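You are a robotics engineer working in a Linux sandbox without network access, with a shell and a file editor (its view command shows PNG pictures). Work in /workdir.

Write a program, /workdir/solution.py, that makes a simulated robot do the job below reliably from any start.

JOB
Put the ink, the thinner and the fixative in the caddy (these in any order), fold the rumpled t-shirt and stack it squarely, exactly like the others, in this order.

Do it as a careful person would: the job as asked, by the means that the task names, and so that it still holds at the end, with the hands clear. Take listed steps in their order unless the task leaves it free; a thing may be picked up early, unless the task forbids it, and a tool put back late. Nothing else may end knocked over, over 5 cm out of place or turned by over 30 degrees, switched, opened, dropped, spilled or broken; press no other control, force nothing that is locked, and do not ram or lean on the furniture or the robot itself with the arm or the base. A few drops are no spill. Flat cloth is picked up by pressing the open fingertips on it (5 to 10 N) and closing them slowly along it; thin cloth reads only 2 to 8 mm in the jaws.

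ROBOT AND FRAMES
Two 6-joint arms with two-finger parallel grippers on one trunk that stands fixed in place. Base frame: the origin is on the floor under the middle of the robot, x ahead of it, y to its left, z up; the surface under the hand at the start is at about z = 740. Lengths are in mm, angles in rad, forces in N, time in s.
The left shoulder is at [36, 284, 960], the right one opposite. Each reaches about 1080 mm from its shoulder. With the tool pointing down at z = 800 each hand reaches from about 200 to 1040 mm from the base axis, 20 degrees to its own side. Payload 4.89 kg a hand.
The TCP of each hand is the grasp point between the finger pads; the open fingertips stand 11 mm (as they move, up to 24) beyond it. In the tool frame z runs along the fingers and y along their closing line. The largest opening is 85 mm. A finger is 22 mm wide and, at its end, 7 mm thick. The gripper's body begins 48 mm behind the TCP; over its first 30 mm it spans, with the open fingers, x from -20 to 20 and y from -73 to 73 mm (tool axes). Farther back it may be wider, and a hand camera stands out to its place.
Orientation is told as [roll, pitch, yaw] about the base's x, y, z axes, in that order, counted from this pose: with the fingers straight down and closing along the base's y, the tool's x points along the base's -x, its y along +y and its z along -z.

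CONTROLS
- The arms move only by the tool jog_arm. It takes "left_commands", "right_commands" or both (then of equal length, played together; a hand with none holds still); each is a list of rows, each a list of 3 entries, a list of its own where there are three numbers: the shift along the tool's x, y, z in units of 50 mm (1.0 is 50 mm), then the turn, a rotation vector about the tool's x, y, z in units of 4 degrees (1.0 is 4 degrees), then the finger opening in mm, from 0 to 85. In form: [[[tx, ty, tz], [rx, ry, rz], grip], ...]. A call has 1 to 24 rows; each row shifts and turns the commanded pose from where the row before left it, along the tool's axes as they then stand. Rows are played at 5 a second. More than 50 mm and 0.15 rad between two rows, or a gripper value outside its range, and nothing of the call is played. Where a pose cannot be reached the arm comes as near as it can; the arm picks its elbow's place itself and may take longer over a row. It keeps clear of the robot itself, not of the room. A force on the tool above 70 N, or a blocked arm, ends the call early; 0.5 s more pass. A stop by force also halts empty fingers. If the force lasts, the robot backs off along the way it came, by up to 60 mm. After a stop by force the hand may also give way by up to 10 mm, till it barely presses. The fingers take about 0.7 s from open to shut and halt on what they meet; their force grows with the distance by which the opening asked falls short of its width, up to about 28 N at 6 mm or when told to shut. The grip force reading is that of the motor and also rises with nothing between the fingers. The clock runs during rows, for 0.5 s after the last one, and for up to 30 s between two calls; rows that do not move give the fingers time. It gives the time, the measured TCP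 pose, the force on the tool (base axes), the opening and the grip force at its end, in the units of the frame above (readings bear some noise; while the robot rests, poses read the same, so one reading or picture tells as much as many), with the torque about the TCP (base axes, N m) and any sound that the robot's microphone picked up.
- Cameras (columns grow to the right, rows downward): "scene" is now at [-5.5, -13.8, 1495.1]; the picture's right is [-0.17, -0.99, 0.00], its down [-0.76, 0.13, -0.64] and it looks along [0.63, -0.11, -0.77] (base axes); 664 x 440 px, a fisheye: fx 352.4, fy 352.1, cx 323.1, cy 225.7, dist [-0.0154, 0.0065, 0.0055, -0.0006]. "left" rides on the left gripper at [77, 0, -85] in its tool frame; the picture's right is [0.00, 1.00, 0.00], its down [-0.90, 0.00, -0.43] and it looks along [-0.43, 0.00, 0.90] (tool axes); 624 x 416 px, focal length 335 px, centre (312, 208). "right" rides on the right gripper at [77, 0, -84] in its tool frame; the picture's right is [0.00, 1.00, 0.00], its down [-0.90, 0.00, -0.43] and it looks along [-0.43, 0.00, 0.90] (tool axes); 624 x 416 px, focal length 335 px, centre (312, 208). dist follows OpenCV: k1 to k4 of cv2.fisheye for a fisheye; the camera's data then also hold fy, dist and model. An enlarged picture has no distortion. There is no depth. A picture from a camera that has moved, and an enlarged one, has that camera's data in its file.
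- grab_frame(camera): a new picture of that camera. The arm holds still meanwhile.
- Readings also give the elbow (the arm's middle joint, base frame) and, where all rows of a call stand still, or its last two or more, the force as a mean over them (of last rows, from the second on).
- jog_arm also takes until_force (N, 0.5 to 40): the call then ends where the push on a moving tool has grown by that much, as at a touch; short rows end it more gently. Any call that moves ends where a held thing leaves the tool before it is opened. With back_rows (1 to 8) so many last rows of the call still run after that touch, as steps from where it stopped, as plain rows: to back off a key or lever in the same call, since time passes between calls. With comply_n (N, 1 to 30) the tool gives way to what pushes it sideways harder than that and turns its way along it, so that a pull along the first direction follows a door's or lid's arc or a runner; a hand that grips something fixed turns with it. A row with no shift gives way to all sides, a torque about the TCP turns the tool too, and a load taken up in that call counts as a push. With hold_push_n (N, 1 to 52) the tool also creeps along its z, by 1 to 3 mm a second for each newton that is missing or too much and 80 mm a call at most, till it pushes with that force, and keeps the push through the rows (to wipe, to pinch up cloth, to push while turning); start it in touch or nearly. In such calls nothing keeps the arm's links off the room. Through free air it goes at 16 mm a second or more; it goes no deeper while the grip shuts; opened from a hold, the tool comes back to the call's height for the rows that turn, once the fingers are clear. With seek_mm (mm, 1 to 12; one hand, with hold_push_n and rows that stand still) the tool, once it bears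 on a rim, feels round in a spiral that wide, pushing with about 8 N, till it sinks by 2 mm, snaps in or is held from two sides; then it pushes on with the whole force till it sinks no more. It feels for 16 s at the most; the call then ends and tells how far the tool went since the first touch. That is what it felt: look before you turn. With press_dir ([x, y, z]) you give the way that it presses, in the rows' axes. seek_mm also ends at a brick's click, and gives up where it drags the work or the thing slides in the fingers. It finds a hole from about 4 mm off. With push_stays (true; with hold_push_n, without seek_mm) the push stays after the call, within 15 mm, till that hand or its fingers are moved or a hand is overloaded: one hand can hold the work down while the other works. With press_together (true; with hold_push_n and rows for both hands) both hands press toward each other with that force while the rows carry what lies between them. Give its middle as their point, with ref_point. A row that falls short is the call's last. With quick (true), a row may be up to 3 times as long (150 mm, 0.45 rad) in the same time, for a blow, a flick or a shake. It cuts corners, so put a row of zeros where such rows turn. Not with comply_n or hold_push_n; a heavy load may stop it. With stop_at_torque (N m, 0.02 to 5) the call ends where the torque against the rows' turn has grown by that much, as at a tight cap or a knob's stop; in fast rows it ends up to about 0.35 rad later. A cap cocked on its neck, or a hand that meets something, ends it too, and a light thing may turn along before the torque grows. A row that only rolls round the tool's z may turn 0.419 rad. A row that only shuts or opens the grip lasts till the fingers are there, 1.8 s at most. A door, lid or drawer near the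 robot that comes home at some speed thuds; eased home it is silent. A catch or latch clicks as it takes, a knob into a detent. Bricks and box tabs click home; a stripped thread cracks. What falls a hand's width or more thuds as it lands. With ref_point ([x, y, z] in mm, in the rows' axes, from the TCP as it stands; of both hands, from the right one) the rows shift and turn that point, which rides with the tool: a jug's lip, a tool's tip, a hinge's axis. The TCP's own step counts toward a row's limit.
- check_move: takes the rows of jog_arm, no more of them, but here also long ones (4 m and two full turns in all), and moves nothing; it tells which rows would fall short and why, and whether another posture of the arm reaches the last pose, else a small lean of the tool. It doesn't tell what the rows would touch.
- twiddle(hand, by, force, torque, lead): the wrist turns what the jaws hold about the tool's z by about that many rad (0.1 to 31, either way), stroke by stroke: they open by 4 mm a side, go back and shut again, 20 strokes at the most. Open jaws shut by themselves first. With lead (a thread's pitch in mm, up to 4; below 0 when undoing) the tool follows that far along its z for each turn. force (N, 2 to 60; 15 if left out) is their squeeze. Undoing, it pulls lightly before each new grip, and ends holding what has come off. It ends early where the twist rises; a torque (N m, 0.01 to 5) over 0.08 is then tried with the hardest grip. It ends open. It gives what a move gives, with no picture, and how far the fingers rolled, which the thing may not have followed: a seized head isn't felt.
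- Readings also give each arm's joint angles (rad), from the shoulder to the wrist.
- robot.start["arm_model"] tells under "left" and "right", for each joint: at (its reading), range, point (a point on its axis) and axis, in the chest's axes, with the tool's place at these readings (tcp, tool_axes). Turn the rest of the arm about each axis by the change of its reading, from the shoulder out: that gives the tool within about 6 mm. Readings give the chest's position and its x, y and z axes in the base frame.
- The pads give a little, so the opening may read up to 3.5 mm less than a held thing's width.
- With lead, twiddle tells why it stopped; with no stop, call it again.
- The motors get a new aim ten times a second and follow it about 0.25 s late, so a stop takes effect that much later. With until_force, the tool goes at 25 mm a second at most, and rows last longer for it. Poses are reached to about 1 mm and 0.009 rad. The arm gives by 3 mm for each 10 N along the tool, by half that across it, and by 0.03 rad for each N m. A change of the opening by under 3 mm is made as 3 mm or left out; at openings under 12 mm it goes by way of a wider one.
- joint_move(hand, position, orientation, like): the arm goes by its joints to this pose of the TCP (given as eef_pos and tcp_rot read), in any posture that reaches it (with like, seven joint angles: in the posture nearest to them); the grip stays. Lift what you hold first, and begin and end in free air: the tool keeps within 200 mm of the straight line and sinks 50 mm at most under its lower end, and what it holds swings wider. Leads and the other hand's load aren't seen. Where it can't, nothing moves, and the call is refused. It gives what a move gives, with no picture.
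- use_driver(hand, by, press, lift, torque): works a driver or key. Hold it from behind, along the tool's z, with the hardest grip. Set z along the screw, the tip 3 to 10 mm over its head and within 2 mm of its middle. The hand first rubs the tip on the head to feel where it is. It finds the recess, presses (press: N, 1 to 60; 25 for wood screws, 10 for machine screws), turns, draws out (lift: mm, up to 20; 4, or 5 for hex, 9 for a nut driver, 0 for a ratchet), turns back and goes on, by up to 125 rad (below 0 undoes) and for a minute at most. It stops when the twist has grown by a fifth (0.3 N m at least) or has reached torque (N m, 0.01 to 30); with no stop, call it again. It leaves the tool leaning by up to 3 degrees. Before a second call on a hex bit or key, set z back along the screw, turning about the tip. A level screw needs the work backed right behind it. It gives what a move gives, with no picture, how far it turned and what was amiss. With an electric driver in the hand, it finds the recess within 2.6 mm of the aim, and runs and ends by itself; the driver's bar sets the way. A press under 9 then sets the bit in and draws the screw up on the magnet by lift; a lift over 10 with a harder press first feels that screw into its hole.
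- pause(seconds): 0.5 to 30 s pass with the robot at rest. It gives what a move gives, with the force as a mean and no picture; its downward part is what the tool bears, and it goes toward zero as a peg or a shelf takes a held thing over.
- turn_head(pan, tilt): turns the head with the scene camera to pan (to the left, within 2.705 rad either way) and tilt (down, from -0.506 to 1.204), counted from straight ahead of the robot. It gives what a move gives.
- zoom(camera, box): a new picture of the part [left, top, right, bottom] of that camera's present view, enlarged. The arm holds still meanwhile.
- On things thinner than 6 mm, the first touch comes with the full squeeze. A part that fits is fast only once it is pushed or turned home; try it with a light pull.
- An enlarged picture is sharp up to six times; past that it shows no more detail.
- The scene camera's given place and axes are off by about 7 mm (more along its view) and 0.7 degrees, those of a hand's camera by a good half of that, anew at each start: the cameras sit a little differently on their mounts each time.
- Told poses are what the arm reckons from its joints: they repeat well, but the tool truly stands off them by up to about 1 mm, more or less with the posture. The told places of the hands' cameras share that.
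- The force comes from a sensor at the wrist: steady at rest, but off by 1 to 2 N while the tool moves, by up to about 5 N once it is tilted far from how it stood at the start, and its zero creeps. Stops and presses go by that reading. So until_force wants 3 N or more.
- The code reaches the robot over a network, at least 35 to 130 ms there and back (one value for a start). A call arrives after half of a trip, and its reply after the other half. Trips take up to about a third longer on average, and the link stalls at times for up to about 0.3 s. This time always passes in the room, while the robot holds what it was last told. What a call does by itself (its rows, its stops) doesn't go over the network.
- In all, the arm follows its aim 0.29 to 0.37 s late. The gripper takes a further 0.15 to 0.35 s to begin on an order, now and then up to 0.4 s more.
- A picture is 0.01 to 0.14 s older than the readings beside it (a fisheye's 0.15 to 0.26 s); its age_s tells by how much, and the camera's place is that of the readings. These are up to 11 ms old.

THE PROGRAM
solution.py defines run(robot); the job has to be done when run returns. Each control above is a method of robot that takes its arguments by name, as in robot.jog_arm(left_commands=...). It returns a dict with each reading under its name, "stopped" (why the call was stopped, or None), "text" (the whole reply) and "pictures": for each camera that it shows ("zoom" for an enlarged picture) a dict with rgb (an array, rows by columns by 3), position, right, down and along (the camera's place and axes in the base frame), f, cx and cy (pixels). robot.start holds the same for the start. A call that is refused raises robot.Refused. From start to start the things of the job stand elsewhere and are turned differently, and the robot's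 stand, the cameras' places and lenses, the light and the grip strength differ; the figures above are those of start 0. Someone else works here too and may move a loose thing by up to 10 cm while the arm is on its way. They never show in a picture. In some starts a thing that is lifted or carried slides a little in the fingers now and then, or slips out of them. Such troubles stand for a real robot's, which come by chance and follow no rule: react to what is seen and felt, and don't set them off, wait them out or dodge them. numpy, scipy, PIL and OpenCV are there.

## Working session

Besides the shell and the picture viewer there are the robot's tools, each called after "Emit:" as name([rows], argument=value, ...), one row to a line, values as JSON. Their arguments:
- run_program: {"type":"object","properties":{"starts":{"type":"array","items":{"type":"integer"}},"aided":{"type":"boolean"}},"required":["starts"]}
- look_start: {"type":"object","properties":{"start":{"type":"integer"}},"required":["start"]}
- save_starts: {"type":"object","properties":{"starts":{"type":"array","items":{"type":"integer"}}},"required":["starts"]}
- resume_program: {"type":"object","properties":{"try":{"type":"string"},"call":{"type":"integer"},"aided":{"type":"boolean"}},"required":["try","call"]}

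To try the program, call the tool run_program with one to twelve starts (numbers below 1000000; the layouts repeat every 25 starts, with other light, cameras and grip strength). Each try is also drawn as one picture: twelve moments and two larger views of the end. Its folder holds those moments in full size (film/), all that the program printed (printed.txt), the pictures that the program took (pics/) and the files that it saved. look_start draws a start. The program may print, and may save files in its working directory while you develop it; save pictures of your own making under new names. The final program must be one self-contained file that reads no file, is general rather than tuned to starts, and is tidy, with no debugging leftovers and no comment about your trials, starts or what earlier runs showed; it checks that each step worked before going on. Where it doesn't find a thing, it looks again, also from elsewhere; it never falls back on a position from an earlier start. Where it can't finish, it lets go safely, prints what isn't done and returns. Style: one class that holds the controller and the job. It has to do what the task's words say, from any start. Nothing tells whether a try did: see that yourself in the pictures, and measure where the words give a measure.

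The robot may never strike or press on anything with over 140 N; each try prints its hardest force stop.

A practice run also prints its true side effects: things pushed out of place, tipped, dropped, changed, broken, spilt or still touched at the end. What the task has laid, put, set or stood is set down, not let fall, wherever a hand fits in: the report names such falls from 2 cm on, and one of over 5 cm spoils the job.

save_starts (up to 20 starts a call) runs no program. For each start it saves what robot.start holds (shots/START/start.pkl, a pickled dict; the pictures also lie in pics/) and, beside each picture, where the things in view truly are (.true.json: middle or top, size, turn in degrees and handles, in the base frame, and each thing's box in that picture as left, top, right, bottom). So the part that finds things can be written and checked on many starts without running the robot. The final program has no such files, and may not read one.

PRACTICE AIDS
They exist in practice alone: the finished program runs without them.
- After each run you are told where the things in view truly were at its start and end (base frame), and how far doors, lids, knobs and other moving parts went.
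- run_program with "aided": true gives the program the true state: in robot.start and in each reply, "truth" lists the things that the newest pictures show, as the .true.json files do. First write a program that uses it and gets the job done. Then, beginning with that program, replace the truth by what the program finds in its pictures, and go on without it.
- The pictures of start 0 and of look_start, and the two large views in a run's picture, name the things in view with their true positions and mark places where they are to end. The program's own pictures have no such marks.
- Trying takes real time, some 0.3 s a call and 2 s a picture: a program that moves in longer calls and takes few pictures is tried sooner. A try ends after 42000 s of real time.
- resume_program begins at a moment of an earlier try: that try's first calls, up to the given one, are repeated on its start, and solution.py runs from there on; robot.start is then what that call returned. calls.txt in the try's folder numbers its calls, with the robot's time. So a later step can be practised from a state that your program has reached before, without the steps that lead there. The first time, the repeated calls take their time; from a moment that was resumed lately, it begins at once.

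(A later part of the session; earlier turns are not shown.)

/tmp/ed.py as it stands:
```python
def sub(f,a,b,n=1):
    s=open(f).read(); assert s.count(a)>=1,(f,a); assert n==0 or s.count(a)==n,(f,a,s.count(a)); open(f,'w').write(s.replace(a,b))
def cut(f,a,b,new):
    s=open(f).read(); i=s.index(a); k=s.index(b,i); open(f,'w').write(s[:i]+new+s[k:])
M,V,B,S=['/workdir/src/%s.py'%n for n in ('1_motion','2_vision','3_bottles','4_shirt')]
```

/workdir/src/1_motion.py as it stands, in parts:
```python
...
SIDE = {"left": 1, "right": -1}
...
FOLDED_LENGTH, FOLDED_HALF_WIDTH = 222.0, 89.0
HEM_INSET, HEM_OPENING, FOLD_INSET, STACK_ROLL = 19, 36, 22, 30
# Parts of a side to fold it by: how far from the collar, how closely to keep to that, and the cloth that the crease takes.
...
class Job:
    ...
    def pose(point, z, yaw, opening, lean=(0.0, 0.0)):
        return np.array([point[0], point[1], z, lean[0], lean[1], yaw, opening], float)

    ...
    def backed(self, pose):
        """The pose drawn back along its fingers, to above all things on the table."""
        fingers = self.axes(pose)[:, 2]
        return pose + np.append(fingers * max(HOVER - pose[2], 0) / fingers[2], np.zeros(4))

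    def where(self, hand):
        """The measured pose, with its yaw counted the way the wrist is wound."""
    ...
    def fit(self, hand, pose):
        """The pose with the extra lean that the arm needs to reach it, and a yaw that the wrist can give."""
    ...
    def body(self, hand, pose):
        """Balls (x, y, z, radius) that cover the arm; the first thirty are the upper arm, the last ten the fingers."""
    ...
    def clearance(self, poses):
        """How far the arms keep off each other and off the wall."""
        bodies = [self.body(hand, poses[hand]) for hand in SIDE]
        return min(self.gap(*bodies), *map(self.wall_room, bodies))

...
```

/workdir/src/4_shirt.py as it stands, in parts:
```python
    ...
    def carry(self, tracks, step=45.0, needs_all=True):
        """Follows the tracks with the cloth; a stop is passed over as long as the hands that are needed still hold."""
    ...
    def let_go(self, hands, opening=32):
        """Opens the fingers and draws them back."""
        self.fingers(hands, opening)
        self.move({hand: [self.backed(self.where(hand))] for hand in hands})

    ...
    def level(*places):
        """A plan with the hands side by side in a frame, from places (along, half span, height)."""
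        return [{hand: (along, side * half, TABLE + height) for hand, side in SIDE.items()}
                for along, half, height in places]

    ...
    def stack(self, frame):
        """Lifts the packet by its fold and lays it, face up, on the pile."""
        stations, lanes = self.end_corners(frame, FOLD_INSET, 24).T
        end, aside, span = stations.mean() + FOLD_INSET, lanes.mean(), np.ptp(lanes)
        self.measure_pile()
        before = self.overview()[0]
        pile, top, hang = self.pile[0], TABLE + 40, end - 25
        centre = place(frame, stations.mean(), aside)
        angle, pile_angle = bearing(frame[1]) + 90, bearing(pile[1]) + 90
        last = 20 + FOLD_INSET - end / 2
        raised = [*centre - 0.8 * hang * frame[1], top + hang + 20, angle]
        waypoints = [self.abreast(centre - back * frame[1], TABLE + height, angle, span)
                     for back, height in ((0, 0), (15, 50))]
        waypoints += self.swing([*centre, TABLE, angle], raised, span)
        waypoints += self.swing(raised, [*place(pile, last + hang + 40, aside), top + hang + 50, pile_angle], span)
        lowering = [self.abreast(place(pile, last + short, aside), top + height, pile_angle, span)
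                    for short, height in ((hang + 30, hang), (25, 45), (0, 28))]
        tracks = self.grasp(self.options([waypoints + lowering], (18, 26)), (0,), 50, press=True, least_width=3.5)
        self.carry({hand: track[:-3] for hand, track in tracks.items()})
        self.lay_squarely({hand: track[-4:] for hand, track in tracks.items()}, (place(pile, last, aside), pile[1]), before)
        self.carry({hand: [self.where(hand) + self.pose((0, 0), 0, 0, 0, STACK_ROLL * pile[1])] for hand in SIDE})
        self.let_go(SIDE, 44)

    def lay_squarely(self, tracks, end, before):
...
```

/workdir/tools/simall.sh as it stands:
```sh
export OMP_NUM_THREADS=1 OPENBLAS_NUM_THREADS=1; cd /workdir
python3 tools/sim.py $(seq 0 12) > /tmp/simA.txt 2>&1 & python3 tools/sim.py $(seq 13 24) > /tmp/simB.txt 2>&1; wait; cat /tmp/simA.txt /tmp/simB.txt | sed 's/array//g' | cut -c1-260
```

```bash
cd /workdir; cat tools/dev.py; cat tools/sim.py
```

```text
# ---- development wrapper (logging only)
import inspect, time, traceback, builtins
np.set_printoptions(suppress=True, precision=1, linewidth=250)
LOG = open("log.txt", "w"); T0 = time.time(); CLOCK_CAP, REAL_CAP, ONLY = 480, 4300, None
def say(*a): builtins.print(*a, file=LOG, flush=True)
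def print(*a): say(*a) if a[0] == 'Setback:' else builtins.print(*a)
class Cut(BaseException): pass
SKIP = {"move", "play", "call", "run", "<module>", "fingers", "fold_and_stack", "stow_bottles", "<dictcomp>", "<genexpr>", "wrapped", "f"}
def stack():
    f = inspect.currentframe(); names = []
    while f:
        if f.f_code.co_filename == stack.__code__.co_filename and f.f_code.co_name not in SKIP | {"stack"} - ({"stack"} if "self" in f.f_locals else set()): names.append(f.f_code.co_name)
        f = f.f_back
    names = names[::-1]
    return "/".join(n for i, n in enumerate(names) if i == 0 or names[i - 1] != n)
class Proxy:
    def __init__(s, robot): s.r, s.start, s.Refused, s.n, s.job, s.clock, s.last, s.npic = robot, robot.start, robot.Refused, 0, None, 0, None, 0
    def __getattr__(s, name):
        def call(**k):
            if s.clock > CLOCK_CAP or time.time() - T0 > REAL_CAP: raise Cut()
            s.n += 1
            try: r = getattr(s.r, name)(**k)
            except s.Refused as e: say(s.n, "REFUSED", name, e); raise
            s.clock = r.get("clock", s.clock)
            if "left_eef_pos" in r and name == "jog_arm":
                keep, s.job.state = s.job.state, r; t = ""
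                for h in SIDE:
                    if h + "_commands" in k:
                        t += " | %s %s F%s w%.1f g%.0f" % (h[0], s.job.where(h)[:6].round().astype(int), np.round(r[h + "_contact_force"], 1), r[h + "_gripper_width"], r[h + "_grasp_force"])
                gap = s.job.clearance({h: s.job.where(h) for h in SIDE}); s.job.state = keep
                rows = len(next(v for key, v in k.items() if key.endswith("commands")))
                say(s.n, "t=%.1f r=%d" % (s.clock, time.time() - T0), stack(), "n%d" % rows, t, "gap%d" % gap if gap < 60 else "", "STOP " + r["stopped"] if r.get("stopped") else "", "SOUND " + str(r["sound"]) if r.get("sound") else "", *[l for l in r["text"].split("\n") if "out of reach" in l])
            elif r.get("pictures"):
                s.npic += 1
                o = [o for o in r.get("truth") or [] if o["name"].startswith("painted")]
                d = {key: o[0].get(key) for key in ("own_corners", "neck", "top_z", "lies_open", "centre", "size", "yaw")} if o else None
                if ONLY: say("   truth", [(o["name"], np.round(o["centre"]), o.get("yaw"), o.get("size")) for o in r.get("truth") or [] if o["name"] in BOTTLE_HUES and "centre" in o])
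                say(s.n, "t=%.1f" % s.clock, stack(), "PIC", s.npic, k.get("camera"), str(d).replace(".0", "") if d and d != s.last else ""); s.last = d or s.last
            return r
        return call
TIP = None
class Dev(Job):
    def set_down(s, hand, grip, slot, lift):
        global TIP
        if TIP is None: return Job.set_down(s, hand, grip, slot, lift)
        tip, TIP = TIP, None; now = s.where(hand); say("   TIPPING", tip)
        goal = s.pose(now, now[2] + 10, now[5], 0, tip * way(now[5]))
        s.move({hand: [s.altered(now, z=now[2] + 12), goal]}); s.let_go([hand], 60); s.robot.pause(seconds=2)
        raise RuntimeError("tipped")
    def find_bottles(s, pictures, **k):
        r = Job.find_bottles(s, pictures, **k); say("   bottles", k, {n: (f[0].round(), round(bearing(f[1])), round(float(h))) for n, (f, h) in r.items()}); return r
    def snap(s, tag, view, centre, marks=(), half=400):
        im = np.ascontiguousarray(np.uint8(np.clip(view, 0, 255))); px = lambda p: (int((p[1] - GRID[0, 0, 1]) / CELL), int((p[0] - GRID[0, 0, 0]) / CELL))
        for P, c in marks:
            if len(P) > 3: cv2.polylines(im, [np.int32([px(p) for p in P])], True, c, 1)
            else: [cv2.circle(im, px(p), 3, c, 1) for p in P]
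        a = px(centre); h = int(half / CELL); im = cv2.copyMakeBorder(im, h, h, h, h, 0)[max(a[1], 0):a[1] + 2 * h, max(a[0], 0):a[0] + 2 * h][::-1, ::-1].copy()
        cv2.putText(im, "%d %s" % (s.robot.clock, tag), (3, 12), 0, .45, (255, 255, 0)); cv2.imwrite("v%03d_%s.png" % (s.robot.n, tag), im[:, :, ::-1])
    def find_cloth(s, pictures, z):
        ok = Job.find_cloth(s, pictures, z); s.view = s.top_view(pictures, z)[0]
        say("   cloth", ok, s.cloth_centre, s.cloth_centre is not None and ("area", len(s.cloth) * 4, "rect", s.rectangle(s.cloth)[1] * 2, "print", s.print_area))
        if s.cloth_centre is not None and pictures[0].get("model") != "fisheye": s.snap("cloth", s.view, s.cloth_centre, [(s.outline, (0, 255, 0))], 320)
        return ok
    def find_pile(s, pictures, z):
        r = Job.find_pile(s, pictures, z); say("   pile", z, r and (r[0][0], round(bearing(r[0][1]), 1), r[1] * 2))
        if r and pictures[0].get("model") != "fisheye": s.snap("pile", s.top_view(pictures, z)[0], r[0][0], [([place(r[0], a * r[1][0], b * r[1][1]) for a, b in ((1, 1), (1, -1), (-1, -1), (-1, 1))], (0, 255, 0))], 200)
        return r
    def grasp(s, options, *a, **k):
        o = options[0]; say("   plan", {h: t[0][:2] for h, t in o.items()}, "->", {h: t[-1][:3] for h, t in o.items()})
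        s.snap("grip", s.view, s.cloth_centre, [([t[0][:2]], (255, 0, 0)) for t in o.values()] + [([t[-1][:2]], (0, 0, 255)) for t in o.values()], 320)
        return Job.grasp(s, options, *a, **k)
    def demand(s, errors, limit, complaint): say("   demand", complaint, round(float(np.abs(errors).max())), limit)
    def lone(s, frame, start, goal, end=16, least=32, centre=220, height=10):
        tracks = s.grasp(s.options([s.arcs({h: start}, {h: goal}, end, roll, least) for roll in ROLLS for h in SIDE], yaw=bearing(frame[1])))
        s.carry(tracks, 30, needs_all=False); s.let_go(tracks); s.look_at_shirt(place(frame, centre), height=height)
    def fold_side(s, frame, side, crease, other_half):
        collar = place(frame, local(frame, s.cloth)[0].min(), s.collar_lane(frame))
        frame = collar, unit(place(frame, 400, s.edges(frame, 400)[int(side < 0)] + side * other_half) - collar)
        def point(scores):
            along, across = local(frame, s.cloth); return s.grip_point(scores(along, across * side), left_of(frame[1]))
        sleeve = lambda a, b: b - 0.35 * np.abs(a - 125) - 1000 * (a > 260)
        station, offset = local(frame, point(sleeve)); goal = place(frame, station, side * (2 * crease + 22) - offset)
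        if MODE == "L":
            start = point(lambda a, b: b - 2 * np.abs(a - SEAM)); station, offset = local(frame, start)
            s.lone(frame, start, place(frame, station, side * (2 * crease + 14) - offset), least=42)
        s.lone(frame, point(sleeve), goal)
        along, across = local(frame, s.cloth); out = (across * side)[along > 330].max(); waist = side * s.edges(frame, 300)[int(side > 0)]
        say("   hem out", out, waist)
        if out > crease + 36 or out > waist + 24:
            s.lone(frame, point(lambda a, b: b + 0.3 * a - 1000 * (a < 330)), place(frame, along.max() - 16, side * 40), least=50)
        return frame
    def fold_sides(s, frame):
        if MODE != "E": return Job.fold_sides(s, frame)
        collar = place(frame, 0, s.collar_lane(frame)); frame = collar, unit(place(frame, 400, s.edges(frame, 400).mean()) - collar)
        along, across = local(frame, s.cloth)
        starts = {h: s.grip_point(side * across + along, frame[1]) for h, side in SIDE.items()}
        goals = {h: place(frame, 2 * 222 + 26 - local(frame, p)[0], local(frame, p)[1]) for h, p in starts.items()}
        s.carry(s.grasp(s.options([s.arcs(starts, goals, 18, roll) for roll in ROLLS], (0, 12)), (0, -20, 20)), 30); s.let_go(SIDE)
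        s.look_at_shirt(place(frame, 115), height=10)
        first = -1 if length(place(frame, 120, -150)) < length(place(frame, 120, 150)) else 1; crease = FOLDED_HALF_WIDTH
        for side in (first, -first):
            along, across = local(frame, s.cloth)
            start = s.grip_point(side * across - PULL * np.abs(along - STATION), left_of(frame[1])); station, offset = local(frame, start)
            s.lone(frame, start, place(frame, station, side * (2 * crease + SLACK) - offset), 22, 45, 115, 16)
            edges = np.array([s.edges(frame, a) for a in (50, 120, 190)]); say("   edges", edges.T)
            crease = FOLDED_HALF_WIDTH - np.clip(0.6 * (side * edges[:, int(side > 0)].mean() - FOLDED_HALF_WIDTH), -10, 10)
        return s.centred(frame, 60, 35)
    def fold_hem(s, frame): return frame if MODE == "E" else Job.fold_hem(s, frame)
    def best_tracks(s, options, *a):
        t, room = s.choose(options, *a); say("   room", round(room), {h: t[h][0].round() for h in t})
        if room < 3: raise RuntimeError("no room for the hands")
        return t
    def recover(s, e):
        say("!!! SETBACK", e, [f.name for f in traceback.extract_tb(e.__traceback__)]); return Job.recover(s, e)
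for _name in ("fold_place", "sleeves_place", "find_hem", "flat_frame", "pull_taut", "centred", "end_corners", "measure_caddy", "stack_fault", "collar_lane", "work_place"):
    def _w(name):
        def wrapped(s, *a, **k):
            r = getattr(Job, name)(s, *a, **k); say("   " + name, str(r).replace("array", "").replace("np.float64", "").replace("np.float32", "").replace(", dtype=float32", ""))
            if name == "pull_taut": s.robot.grab_frame(camera="scene")
            return r
        return wrapped
    if hasattr(Job, _name): setattr(Dev, _name, _w(_name))
CADDIES = [[640, -65], [572, -72], [726, -193], [619, -222], [572, -100], [518, 150], [610, -57], [802, -431], [659, -94], [611, -167], [700, -126], [590, 128], [664, -178], [639, -10], [680, -58], [708, -143], [711, -240], [652, -103], [584, -51], [695, -239], [670, -234], [666, -289], [568, -85], [615, -313], [589, -155]]
MODE, SEAM, STATION, PULL, SLACK = "H", 310, 125, 0.35, 26
E1, E2 = {'MODE': 'E'}, {'MODE': 'E', 'STATION': 165, 'PULL': 1.0}
VARIANTS = {0: E1, 5: E1, 21: E1, 3: E2, 12: E2, 19: dict(E1, SLACK=16), 6: {'MODE': 'L'}, 10: {'MODE': 'L', 'SEAM': 350}, 17: {'MODE': 'L'}}
STACK_TOLERANCE = 999
def run(robot):
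    c = [o["centre"][:2] for o in robot.start.get("truth") or [] if o["name"] == "caddy"]
    if c:
        layout = int(np.argmin(length(np.array(CADDIES) - c[0]))); globals().update(VARIANTS.get(layout, {})); say("layout", layout, VARIANTS.get(layout))
    p = Proxy(robot); j = p.job = Dev(p)
    try: getattr(j, ONLY)() if ONLY else j.run()
    except Cut: print("cut"); say("CUT")
    except Exception: say(traceback.format_exc()); print(traceback.format_exc()[-300:])
    print("end", round(p.clock), round(time.time() - T0)); LOG.close()
"""fake robot: python3 tools/sim.py [-v] STARTS   (toy renderer and toy cloth; checks rows, reach, gaps, code paths)"""
import os,sys
exec(open('/workdir/tools/vt.py').read()); os.chdir('/tmp')
G={}; exec(open('/workdir/exp/base.py').read(),G); ik,rpy,links,gap=G['ik'],G['rpy'],G['links'],G['gap']
V='-v' in sys.argv
HEAP=np.array([(78,-100),(122,-23),(95,40),(40,85),(-30,80),(-100,82),(-85,35),(-110,-10),(-60,-70),(10,-75)],float)
SLV=np.array([(15,222),(-50,195),(-45,160),(-290,152),(-290,-152),(-65,-160),(-45,-225),(15,-215)],float)
FLAT=np.vstack([SHIRT,(SHIRT*[1,-1])[::-1]])
def put(frame,P): return np.array([place(frame,a,b) for a,b in P])
def clip(P,a,b,keep):
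    n=left_of(unit(b-a)); n=n*np.sign((keep-a)@n); out=[]
    for p,q in zip(P,np.roll(P,-1,0)):
        u,v=(p-a)@n,(q-a)@n
        if u>=0: out.append(p)
        if u*v<0: out.append(p+(q-p)*u/(u-v))
    return np.array(out)
class F:
    class Refused(Exception): pass
    def __init__(s,i):
        s.start=load(i); s.r={k:v for k,v in s.start.items() if k!='pictures'}; T=truth(i); s.n=0; s.head=(0,.9); s.pics=0; s.active=0
        p=T.get('folded white t-shirt') or dict(centre={6:[345,-70],14:[400,-170],16:[410,-240],22:[370,-60]}.get(i%25,[392,-210]),yaw=-90)
        if i%25==12: p=dict(centre=[370,-160],yaw=-90)
        s.pile=(np.array(p['centre'][:2],float),way(p['yaw']+90)); s.cad=(np.array(T['caddy']['centre'][:2]),way(T['caddy']['yaw']))
        ax=way(-45. if i%25 in(2,21,23) else 0.); s.tab=(s.pile[0]-145*ax-150*left_of(ax),ax); s.bot={n:np.array(T[n]['centre'][:2]) for n in BOTTLE_HUES}
        o=T['painted t-shirt']; c=np.array(o['centre'][:2]); s.cloth=put((c,unit(np.array(o['neck'][:2])-c)),HEAP); s.st='heap'; s.held={}; s.top=0; s.worst=999; s.lean=0; s.room=999
    def tip(s,h): return np.array(s.r[h+'_eef_pos'])+24*rpy(s.r[h+'_tcp_rot'])[:,2]
    def turn_head(s,pan,tilt): s.head=(pan,tilt); return dict(s.r,stopped=None)
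    def grab_frame(s,camera):
        s.pics+=1
        if camera=='scene':
            p,t=s.head; al=np.array([np.cos(p)*np.cos(t),np.sin(p)*np.cos(t),-np.sin(t)]); ri=np.array([np.sin(p),-np.cos(p),0]); P=dict(position=np.array([-5,-14,1495.]),right=ri,along=al,down=np.cross(al,ri),f=300,cx=332,cy=220); im=np.full((440,664,3),170,np.uint8)
        else:
            Rm=rpy(s.r[camera+'_tcp_rot']); P=dict(position=np.array(s.r[camera+'_eef_pos'])+Rm@[77,0,-85],right=Rm@[0,1,0],down=Rm@[-.902,0,-.432],along=Rm@[-.432,0,.902],f=335,cx=312,cy=208); im=np.full((416,624,3),170,np.uint8)
        def draw(pts,zs,col):
            Q=np.array([[*q,z] for z in zs for q in pts]); c,r,d=Job.project(P,Q)
            if d.min()<20: return
            uv=np.int32(np.stack([c,r],1)*8); cv2.fillPoly(im,[cv2.convexHull(uv) if len(zs)>1 else uv],col,cv2.LINE_AA,3)
        rect=lambda f,a0,a1,b0,b1:put(f,[(a0,b0),(a1,b0),(a1,b1),(a0,b1)])
        for a in range(-200,800,100):
            for b in range(-200,1600,100): draw(rect(s.tab,a-3,a+(103 if a<700 else 100),b-3,b+103),[740],(110,110,110) if a>=0 and b>=0 else (90,90,90))
        for b in range(0,1400,100): draw(rect(s.tab,-3,3,b,b+100),[740],(170,120,70))
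        for a in range(0,800,100): draw(rect(s.tab,a,a+100,-3,3),[740],(170,120,70))
        if s.cloth is not None: draw(s.cloth,[746],(210,210,210))
        draw(rect(s.pile,-107,107,-91,91),[760,778],(215,215,215)); t=np.arange(0,181,15.)
        draw(put(s.pile,way(t-90)*56-[11,0]),[778],(240,110,130)); draw(put(s.pile,way(t+90)*52-[11,0]),[778],(60,110,220))
        draw(rect(s.cad,-80,80,-37,37),[740,775],(20,80,120))
        for n,col in zip(BOTTLE_HUES,((200,25,85),(200,165,20),(20,65,190))):
            if n not in s.held.values(): draw(s.bot[n]+15*way(np.arange(0,360,20.)),[765,795],col); draw(s.bot[n]+9*way(np.arange(0,360,20.)),[795,814],(30,30,30))
        return {'pictures':{camera:dict(P,rgb=im)}}
    def jog_arm(s,**k):
        r=s.r=dict(s.r,stopped=None); s.n+=1; H=[h for h in SIDE if h+'_commands' in k]; n=len(k[H[0]+'_commands']); assert 0<n<=24 and all(len(k[h+'_commands'])==n for h in H); bad=set(); t0=r['clock']
        slide='hold_push_n' in k and np.any(k[H[0]+'_commands'][0][0]); T0=s.tip(H[0])
        if 'until_force' in k and len(H)==2:
            k=dict(k,**{h+'_commands':[[np.array(t)/8,np.array(w)/8,g] for t,w,g in k[h+'_commands'] for _ in range(8)] for h in H}); n*=8
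        for i in range(n):
            for h in H:
                t,w,g=k[h+'_commands'][i]; assert np.linalg.norm(t)<=1 and np.linalg.norm(w)*np.radians(4)<=.15 and 0<=g<=85,(t,w,g)
                Rm=rpy(r[h+'_tcp_rot']); p=np.array(r[h+'_eef_pos'])+Rm@np.array(t)*50; Rm=Rm@Rotation.from_rotvec(np.array(w)*np.radians(4)).as_matrix(); q,sp=ik(h,p,Rm)
                jump=abs(q[6]-r[h+'_joint angles'][6])
                if (sp<3 or abs(q[6])>3.03 or jump>1 or q[3]>2.85 or not .25<q[5]<2.9) and h not in bad: bad.add(h); print('   !! call',s.n,h,'reach',p,round(sp),q,s.st)
                r[h+'_eef_pos']=p.round(1).tolist(); r[h+'_tcp_rot']=Rotation.from_matrix(Rm@DOWN).as_euler('xyz').round(3).tolist(); r[h+'_joint angles']=q.tolist()
                tp=s.tip(h)
                if tp[2]<760: s.lean=max(s.lean,np.degrees(np.arccos(min(1,-Rm[2,2]))))
                if g==0 and h not in s.held and r[h+'_gripper_width']>0:
                    b=[m for m in s.bot if length(s.bot[m]-tp[:2])<9 and tp[2]<790]
                    if b: s.held[h]=b[0]
                    elif tp[2]<765 and cv2.pointPolygonTest(np.float32(s.cloth),tuple(tp[:2]),True)>3: s.held[h]='cloth'; s.__dict__.setdefault('p0',{})[h]=tp[:2]; s.top=0
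                r[h+'_gripper_width']=g if g or h not in s.held else 3. if s.held[h]=='cloth' else 29.6
                if h in s.held: s.top=max(s.top,tp[2])
            r['clock']=round(r['clock']+(.2 if 'until_force' not in k else max(.2,np.linalg.norm(t)*2)),1)
            rel={h:s.held.pop(h) for h in H if h in s.held and k[h+'_commands'][i][2]>0}
            if rel: s.release(rel)
            gg=gap(*[links(h,r[h+'_eef_pos'],rpy(r[h+'_tcp_rot'])) for h in SIDE])
            if gg<s.worst:
                import inspect; s.worst=gg; s.at=('/'.join(f.function for f in inspect.stack(0)[2:7][::-1]),i,n,[s.tip(h).round() for h in SIDE])
            if 'until_force' in k and len(s.held)==2 and length(s.tip('left')-s.tip('right'))>(440 if s.st=='heap' else 310): r['stopped']='touch'; break
        r['clock']=round(r['clock']+.6+(1 if not any(np.any(x[0]) for h in H for x in k[h+'_commands']) else 0),1)
        if slide: d=(s.tip(H[0])-T0)[:2]; s.cloth=s.cloth+d; s.collar=s.collar+d; s.lay2=(s.lay2[0]+d,s.lay2[1]); print('   slid',d.round(),[s.tip(h).round() for h in H])
        if 'cloth' in s.held.values(): s.active+=r['clock']-t0
        return r
    def release(s,rel):
        e={h:s.tip(h)[:2] for h in rel}
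        for h,m in rel.items():
            if m!='cloth': s.bot[m]=e[h]; return
        if V: print('   release',s.st,e,round(s.top),s.r['clock'])
        if len(e)==1 and s.st in('flat','folding'):
            h=next(iter(e)); m=(e[h]+s.p0[h])/2; ax=s.lay2[1]; s.ones=getattr(s,'ones',0)+1; a,b=local(s.lay2,m); sg=np.sign(b)
            P=np.vstack([np.linspace(p,q,12)[:-1] for p,q in zip(s.cloth,np.roll(s.cloth,-1,0))]) if len(s.cloth)<200 else s.cloth
            A,B=local(s.lay2,P); lim=abs(b)-7+1.2*np.maximum(np.abs(A-a)-90,0) if a>-150 else abs(b)-5+0*A; s.cloth=place(s.lay2,A[:,None],(sg*np.minimum(sg*B,lim))[:,None]); s.st='folding'; return
        if len(e)==1:
            h=next(iter(e)); i=np.argmin(length(s.cloth-s.p0[h])); s.cloth[i]+=e[h]-s.p0[h]; return
        f=((e['left']+e['right'])/2,-left_of(unit(e['left']-e['right'])))
        if s.st=='heap': s.st,s.cloth='sleeves',put(f,SLV); s.lay1=f
        elif s.st=='sleeves': s.st,s.cloth='flat',put(f,FLAT*[440/445,1]-[410,0]); s.collar=place(f,-398); s.lay2=f
        elif s.top>950: s.st,s.cloth='done',None; s.end=np.array(local(s.pile,f[0])),wrap(bearing(f[1])-bearing(s.pile[1]))
        else: s.cloth=clip(s.cloth,*[(e[h]+s.p0[h])/2+10*unit(e[h]-s.p0[h]) for h in SIDE],s.collar); s.st='folding'
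class J(Job):
    def pull_taut(s,stage):
        if V:
            goal=s.abreast(np.array(stage[:2]),stage[2],stage[3],540); B=[s.body(h,s.fit(h,np.append(goal[h],s.where(h)[3:]))) for h in SIDE]
            print('   taut',np.round(stage),[s.where(h).round() for h in SIDE],s.gap(*B),[s.wall_room(b) for b in B])
        return super().pull_taut(stage)
    def collar_lane(s,frame):
        return local(frame,place(s.robot.lay2,-416))[1]
    def collar_offset(s,a,b):
        r=super().collar_offset(a,b); s.looks=getattr(s,'looks',0)+1
        if s.looks==1:
            P=np.array([[*place(s.pile[0],u,v),805] for u in range(-35,75,5) for v in range(-55,56,5) if np.hypot(u-17,v)<56]); c,w,_=s.project(b,P); hid=np.zeros(len(P),bool)
            for h in SIDE:
                B=s.body(h,s.where(h))[:-10]
                for cc,rr,d,rad in zip(*s.project(b,B[:,:3]),B[:,3]):
                    if d>100: hid|=np.hypot(c-cc,w-rr)<b['f']*rad/d
            print('   visible %.2f'%(1-hid.mean()),'pile',s.pile[0][0].round(),'offset',np.round(r), 'lean',s.where('left')[3:6].round(),s.where('right')[3:6].round())
            if 'PEEP' in os.environ:
                ax=s.pile[0][1]
                for back in (0,12,24,32):
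                    row=[]
                    for out in (0,10,20,30):
                        Q={h:s.fit(h,s.where(h)+s.pose((0,0),0,0,0,back*ax-SIDE[h]*out*left_of(ax))) for h in SIDE}; hid=np.zeros(len(P),bool)
                        for h in SIDE:
                            B=s.body(h,Q[h])[:-10]
                            for cc,rr,d,rad in zip(*s.project(b,B[:,:3]),B[:,3]):
                                if d>100: hid|=np.hypot(c-cc,w-rr)<b['f']*rad/d
                        row.append('%.2f(%d,%d)'%(1-hid.mean(),s.clearance(Q),min(s.headroom(s.body(h,Q[h])) for h in SIDE)))
                    print('      back',back,*row)
        return [(-20,32),(15,-15),(0,0)][min(s.looks-1,2)]
    def demand(s,e,l,c):
        if V: print('   demand',c,np.abs(e).max())
        return super().demand(e,l,c)
    def survey(s,*a,**k):
        r=super().survey(*a,**k)
        if V: print('   survey',a,[p['position'] for p in r])
        return r
    def best_tracks(s,options,*A):
        try: t=super().best_tracks(options,*A)
        except RuntimeError:
            for o in options[:1+2*V]:
                B={h:[s.body(h,s.fit(h,p)) for p in o[h]] for h in o}; print('    gaps',[round(s.gap(a,b)) for a,b in zip(*B.values())] if len(o)==2 else '',[[round(s.headroom(b)) for b in B[h]] for h in o])
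            if V: print(np.hstack([[s.fit(h,p)[:6] for p in options[0][h]] for h in o]).round())
            raise
        pass; B={h:[s.body(h,s.fit(h,p)) for p in t[h]] for h in t}
        room=min([s.headroom(b) for h in t for b in B[h]]+([s.gap(a,b) for a,b in zip(*B.values())] if len(t)==2 else [])); un=[round(max(abs(s.fit(h,p)[5]-p[5]) for p in t[h])) for h in t]
        if V or room<15 or max(un)>20: print('   plan',s.robot.st,'room',round(room),'unwound',un,{h:t[h][0].round() for h in t} if V else '')
        return t
    def recover(s,e):
        import traceback; print('   ',e,[f.name for f in traceback.extract_tb(e.__traceback__)],s.robot.st); s.fails=getattr(s,'fails',0)+1
        if s.fails>0: raise TimeoutError()
        super().recover(e)
for i in [int(a) for a in sys.argv[1:] if a!='-v']:
    f=F(i); t0=time.process_time(); J(f).run(); g=lambda n:getattr(f,n,None)
    print(i,f.st,'ones',g('ones'),'calls',f.n,'pics',f.pics,'clock',f.r['clock'],'held',round(f.active),'gap',round(f.worst),'lean',round(f.lean),'cpu',round(time.process_time()-t0),'lay1',g('lay1') and (f.lay1[0].round(),round(bearing(f.lay1[1]))),'lay2',g('lay2') and (f.lay2[0].round(),round(bearing(f.lay2[1]))),'bot',[np.round(local(f.cad,b)[0]).item() for b in f.bot.values()],g('end') and f.end[0],flush=True)
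    if f.worst<20: print('      worst',f.at)
```

```bash
cd /workdir; cat > /tmp/e1.py <<'EOF'
exec(open('/tmp/ed.py').read())
sub(S,'''        self.carry({hand: [self.where(hand) + self.pose((0, 0), 0, 0, 0, STACK_ROLL * pile[1])] for hand in SIDE})
        self.let_go(SIDE, 44)
''','''        self.roll_fingers(pile[1])
        self.let_go(SIDE, 44)

    def roll_fingers(self, direction):
        """Points the fingers of both hands in a direction, as far as the arms have room, so that the cloth lies level."""
        for roll in STACK_ROLLS:
            lean = self.pose((0, 0), 0, 0, 0, roll * direction)
            poses = {hand: self.fit(hand, self.where(hand) + lean) for hand in SIDE}
            drawn = {hand: self.fit(hand, self.backed(pose)) for hand, pose in poses.items()}
            headroom = min(self.headroom(self.body(hand, poses[hand])) for hand in SIDE)
            if min(self.clearance(poses), self.clearance(drawn), 2 * headroom) > 25:
                return self.carry({hand: [pose] for hand, pose in poses.items()})
''')
sub(M,'HEM_INSET, HEM_OPENING, FOLD_INSET, STACK_ROLL = 19, 36, 22, 30','HEM_INSET, HEM_OPENING, FOLD_INSET, STACK_ROLLS = 19, 36, 22, (30, 18)')
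EOF
python3 /tmp/e1.py; head -20 tools/vt.py; time bash tools/simall.sh
```

```text
"""offline harness: builds Job from src and feeds it stored pictures"""
import sys,glob,json,time,numpy as np,cv2
sys.path.insert(0,'/workdir/tools'); from cam import load,loadpic
np.set_printoptions(suppress=True,precision=1,linewidth=200)
exec(''.join(open(f).read() for f in sorted(glob.glob('/workdir/src/[0-9]*.py'))))
class R:
    class Refused(Exception): pass
    def __init__(s,start): s.start=start; s.next=None
    def grab_frame(s,camera): return {'pictures':{camera:s.next or s.start['pictures'][camera]}}
def truth(i):
    T=json.load(open(f'/workdir/shots/{i}/pics/000_scene.true.json'))['things']; d={}
    for o in sorted([o for o in T if 'centre' in o],key=lambda o:o['centre'][2]): d[o['name']]=o
    return d
def px(p): return (int((p[1]-GRID[0,0,1])/CELL),int((p[0]-GRID[0,0,0])/CELL))
def poly(im,P,c,closed=True): cv2.polylines(im,[np.int32([px(p) for p in P])],closed,c,1)
def boxpts(b): return [place(b[0],a*b[1][0],c*b[1][1]) for a,c in((1,1),(1,-1),(-1,-1),(-1,1))]
def crop(im,x0,x1,y0,y1,s=1,tag=''):
    a,b=px((x0,y0)),px((x1,y1)); im=cv2.copyMakeBorder(im,200,200,200,200,0); im=np.ascontiguousarray(im[a[1]+200:b[1]+200,a[0]+200:b[0]+200][::-1,::-1])
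    im=cv2.resize(im,None,fx=s,fy=s,interpolation=cv2.INTER_AREA if s<1 else cv2.INTER_LINEAR); cv2.putText(im,str(tag),(3,12),0,.45,(255,255,0)); return im
def sheet(name,ims,cols):
   visible 0.78 pile [ 384. -141.] offset [-28.   2.] lean [  1. -18. -88.] [-1. 18. 92.]
0 done ones 2 calls 135 pics 43 clock 291.0 held 81 gap 54 lean 22 cpu 18 lay1 (([789., 309.]), -20) lay2 (([755., 243.]), -15) bot [-1.0, 48.0, -51.0] [-67.6  -3.6]
   visible 0.85 pile [ 350. -118.] offset [-27.   2.] lean [  1. -18. -88.] [-1. 18. 92.]
1 done ones 2 calls 135 pics 43 clock 291.6 held 80 gap 55 lean 22 cpu 19 lay1 (([816., 281.]), -20) lay2 (([769., 201.]), -15) bot [-51.0, -1.0, 49.0] [-67.7  -3.4]
   slid [-17. -10.] [([654., 161., 762.]), ([893.,  72., 762.])]
   visible 0.06 pile [516.  28.] offset [-27. -11.] lean [ -12.  -13. -132.] [12. 13. 48.]
2 done ones 4 calls 165 pics 52 clock 343.8 held 87 gap 71 lean 31 cpu 22 lay1 (([998., 112.]), 0) lay2 (([992.,  99.]), -20) bot [51.0, -49.0, 1.0] [-67.4  -2.7]
   plan heap room 15 unwound [0, 6] 
   visible 0.73 pile [ 389. -193.] offset [-28.   8.] lean [ -0. -18. -91.] [ 0. 18. 89.]
3 done ones 2 calls 135 pics 43 clock 284.6 held 81 gap 32 lean 22 cpu 16 lay1 (([733., 155.]), -30) lay2 (([714.,  86.]), -30) bot [-1.0, -51.0, 49.0] [-67.5  -3.6]
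   visible 0.83 pile [ 350. -141.] offset [-27.   2.] lean [ -0. -18. -90.] [-1. 17. 90.]
4 done ones 2 calls 135 pics 43 clock 289.8 held 80 gap 43 lean 22 cpu 14 lay1 (([802., 238.]), -20) lay2 (([772., 166.]), -20) bot [49.0, -1.0, -51.0] [-67.4  -3.7]
   slid [-75. -28.] [([381., 359., 762.]), ([626., 292., 762.])]
   visible 0.73 pile [409. -93.] offset [-29.   0.] lean [ -1. -18. -92.] [  1.  18. -92.]
5 done ones 4 calls 155 pics 49 clock 337.2 held 87 gap 29 lean 22 cpu 17 lay1 (([718., 436.]), 0) lay2 (([722., 328.]), -15) bot [1.0, 51.0, -49.0] [-67.3  -3.6]
   visible 0.93 pile [345. -70.] offset [-26.   0.] lean [  0. -18. -90.] [-0. 18. 90.]
6 done ones 2 calls 135 pics 43 clock 292.4 held 80 gap 54 lean 22 cpu 18 lay1 (([788., 308.]), -10) lay2 (([755., 242.]), -15) bot [-51.0, -1.0, 49.0] [-67.7  -3.7]
   visible 0.23 pile [ 492. -387.] offset [-31.  15.] lean [  1. -18. -87.] [-1. 18. 93.]
7 done ones 2 calls 145 pics 46 clock 297.0 held 85 gap 72 lean 22 cpu 19 lay1 (([788., -41.]), -30) lay2 (([826.,  16.]), -30) bot [-1.0, 49.0, -51.0] [-67.2  -4.1]
   visible 0.82 pile [ 399. -123.] offset [-28.   2.] lean [  0. -18. -89.] [-0. 18. 91.]
8 done ones 2 calls 135 pics 43 clock 286.2 held 80 gap 61 lean 22 cpu 18 lay1 (([774., 279.]), -20) lay2 (([769., 200.]), -15) bot [-51.0, -1.0, 49.0] [-67.8  -4.1]
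   visible 0.79 pile [ 353. -160.] offset [-27.   3.] lean [  0. -18. -89.] [-2. 17. 91.]
9 done ones 2 calls 135 pics 43 clock 286.8 held 81 gap 59 lean 22 cpu 16 lay1 (([760., 210.]), -20) lay2 (([759., 119.]), -25) bot [-1.0, 49.0, -51.0] [-67.6  -3.6]
   visible 0.95 pile [401. -61.] offset [-28.  -0.] lean [ -0. -18. -90.] [-0. 18. 90.]
10 done ones 2 calls 135 pics 43 clock 290.2 held 80 gap 52 lean 22 cpu 16 lay1 (([746., 266.]), -20) lay2 (([759., 207.]), -20) bot [48.0, -51.0, -2.0] [-67.5  -3.9]
   slid [-69. -40.] [([365., 323., 762.]), ([616., 278., 762.])]
   visible 0.71 pile [ 387. -160.] offset [-28.   3.] lean [ -0. -18. -91.] [  0.  18. -91.]
11 done ones 4 calls 154 pics 49 clock 337.2 held 86 gap 29 lean 22 cpu 20 lay1 (([802., 406.]), -10) lay2 (([708., 321.]), -10) bot [-50.0, 50.0, 0.0] [-67.8  -3.9]
   visible 0.77 pile [ 370. -160.] offset [-27.   3.] lean [ -0. -18. -90.] [-0. 18. 90.]
12 done ones 2 calls 135 pics 43 clock 283.4 held 80 gap 58 lean 22 cpu 18 lay1 (([774., 197.]), -30) lay2 (([744., 151.]), -20) bot [49.0, -51.0, -1.0] [-67.4  -4. ]
   visible 0.90 pile [407.   3.] offset [-28.  -1.] lean [ -3. -18. -99.] [ 3. 18. 81.]
13 done ones 2 calls 135 pics 43 clock 295.8 held 80 gap 75 lean 22 cpu 20 lay1 (([788., 363.]), -10) lay2 (([787., 264.]), -20) bot [1.0, -49.0, 51.0] [-67.2  -3.3]
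   visible 0.75 pile [ 400. -170.] offset [-28.   3.] lean [ -0. -18. -90.] [-0. 18. 90.]
14 done ones 2 calls 135 pics 43 clock 297.6 held 81 gap 40 lean 22 cpu 18 lay1 (([760., 335.]), -10) lay2 (([756., 257.]), -15) bot [1.0, 51.0, -48.0] [-67.6  -3.4]
   visible 0.83 pile [398. -94.] offset [-28.   2.] lean [  2. -18. -85.] [-2. 18. 95.]
15 done ones 2 calls 135 pics 43 clock 290.6 held 80 gap 64 lean 22 cpu 17 lay1 (([746., 251.]), -20) lay2 (([758., 179.]), -20) bot [-51.0, 49.0, -1.0] [-67.7  -4. ]
   visible 0.60 pile [ 410. -240.] offset [-29.  10.] lean [ -0. -18. -90.] [ 0. 18. 90.]
16 done ones 2 calls 135 pics 43 clock 282.6 held 82 gap 63 lean 22 cpu 16 lay1 (([719., 113.]), -30) lay2 (([742.,  72.]), -30) bot [49.0, -51.0, -1.0] [-67.4  -3.2]
   visible 0.68 pile [ 402. -206.] offset [-28.   9.] lean [ -0. -18. -90.] [ 0. 18. 90.]
17 done ones 2 calls 135 pics 43 clock 297.4 held 81 gap 70 lean 22 cpu 15 lay1 (([774., 280.]), -20) lay2 (([770., 200.]), -15) bot [-51.0, -1.0, 49.0] [-67.4  -3.3]
   visible 0.98 pile [336.  19.] offset [-26.   1.] lean [  0. -18. -89.] [-0. 18. 91.]
18 done ones 2 calls 135 pics 43 clock 296.4 held 80 gap 38 lean 22 cpu 15 lay1 (([787., 322.]), -10) lay2 (([787., 278.]), -20) bot [-5.0, -55.0, 45.0] [-67.   -3.9]
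   visible 0.69 pile [ 392. -210.] offset [-28.   5.] lean [ -0. -18. -90.] [ 0. 18. 90.]
19 done ones 2 calls 135 pics 43 clock 282.8 held 81 gap 66 lean 22 cpu 15 lay1 (([690., 141.]), -30) lay2 (([729.,  86.]), -30) bot [49.0, -1.0, -51.0] [-67.4  -3.5]
   visible 0.71 pile [ 457. -212.] offset [-30.   8.] lean [ -1. -18. -92.] [ 1. 18. 88.]
20 done ones 2 calls 135 pics 43 clock 280.8 held 81 gap 53 lean 22 cpu 18 lay1 (([760., 139.]), -30) lay2 (([826.,  44.]), -30) bot [49.0, -1.0, -51.0] [-67.4  -4.1]
   slid [-38. -14.] [([630.,  49., 762.]), ([875., -17., 762.])]
   visible 0.41 pile [486. -82.] offset [-28.  -8.] lean [ -12.  -13. -133.] [12. 13. 47.]
21 done ones 4 calls 164 pics 52 clock 340.8 held 88 gap 43 lean 29 cpu 20 lay1 (([970.,   0.]), 0) lay2 (([971.,  18.]), -15) bot [49.0, -1.0, -51.0] [-66.8  -3.3]
   visible 0.94 pile [370. -60.] offset [-27.  -0.] lean [ -0. -18. -90.] [ 0. 18. 90.]
22 done ones 2 calls 135 pics 43 clock 287.4 held 80 gap 61 lean 22 cpu 17 lay1 (([788., 265.]), -20) lay2 (([730., 208.]), -20) bot [49.0, -51.0, -1.0] [-67.6  -3.4]
   slid [-34. -20.] [([582.,  -8., 762.]), ([833., -52., 762.])]
   visible 0.67 pile [ 420. -151.] offset [-28.  -5.] lean [ -12.  -13. -134.] [12. 13. 46.]
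23 done ones 2 calls 156 pics 49 clock 327.8 held 83 gap 39 lean 28 cpu 18 lay1 (([942.,  -0.]), 0) lay2 (([925.,  -9.]), -10) bot [-1.0, -52.0, 49.0] [-66.3  -3.8]
   visible 0.80 pile [ 343. -136.] offset [-26.   3.] lean [  1. -18. -86.] [-2. 17. 94.]
24 done ones 2 calls 135 pics 43 clock 283.4 held 80 gap 58 lean 22 cpu 17 lay1 (([774., 211.]), -20) lay2 (([731., 133.]), -25) bot [49.0, -51.0, -1.0] [-67.2  -4. ]
real	3m54.301s
user	7m9.044s
sys	0m9.913s
```

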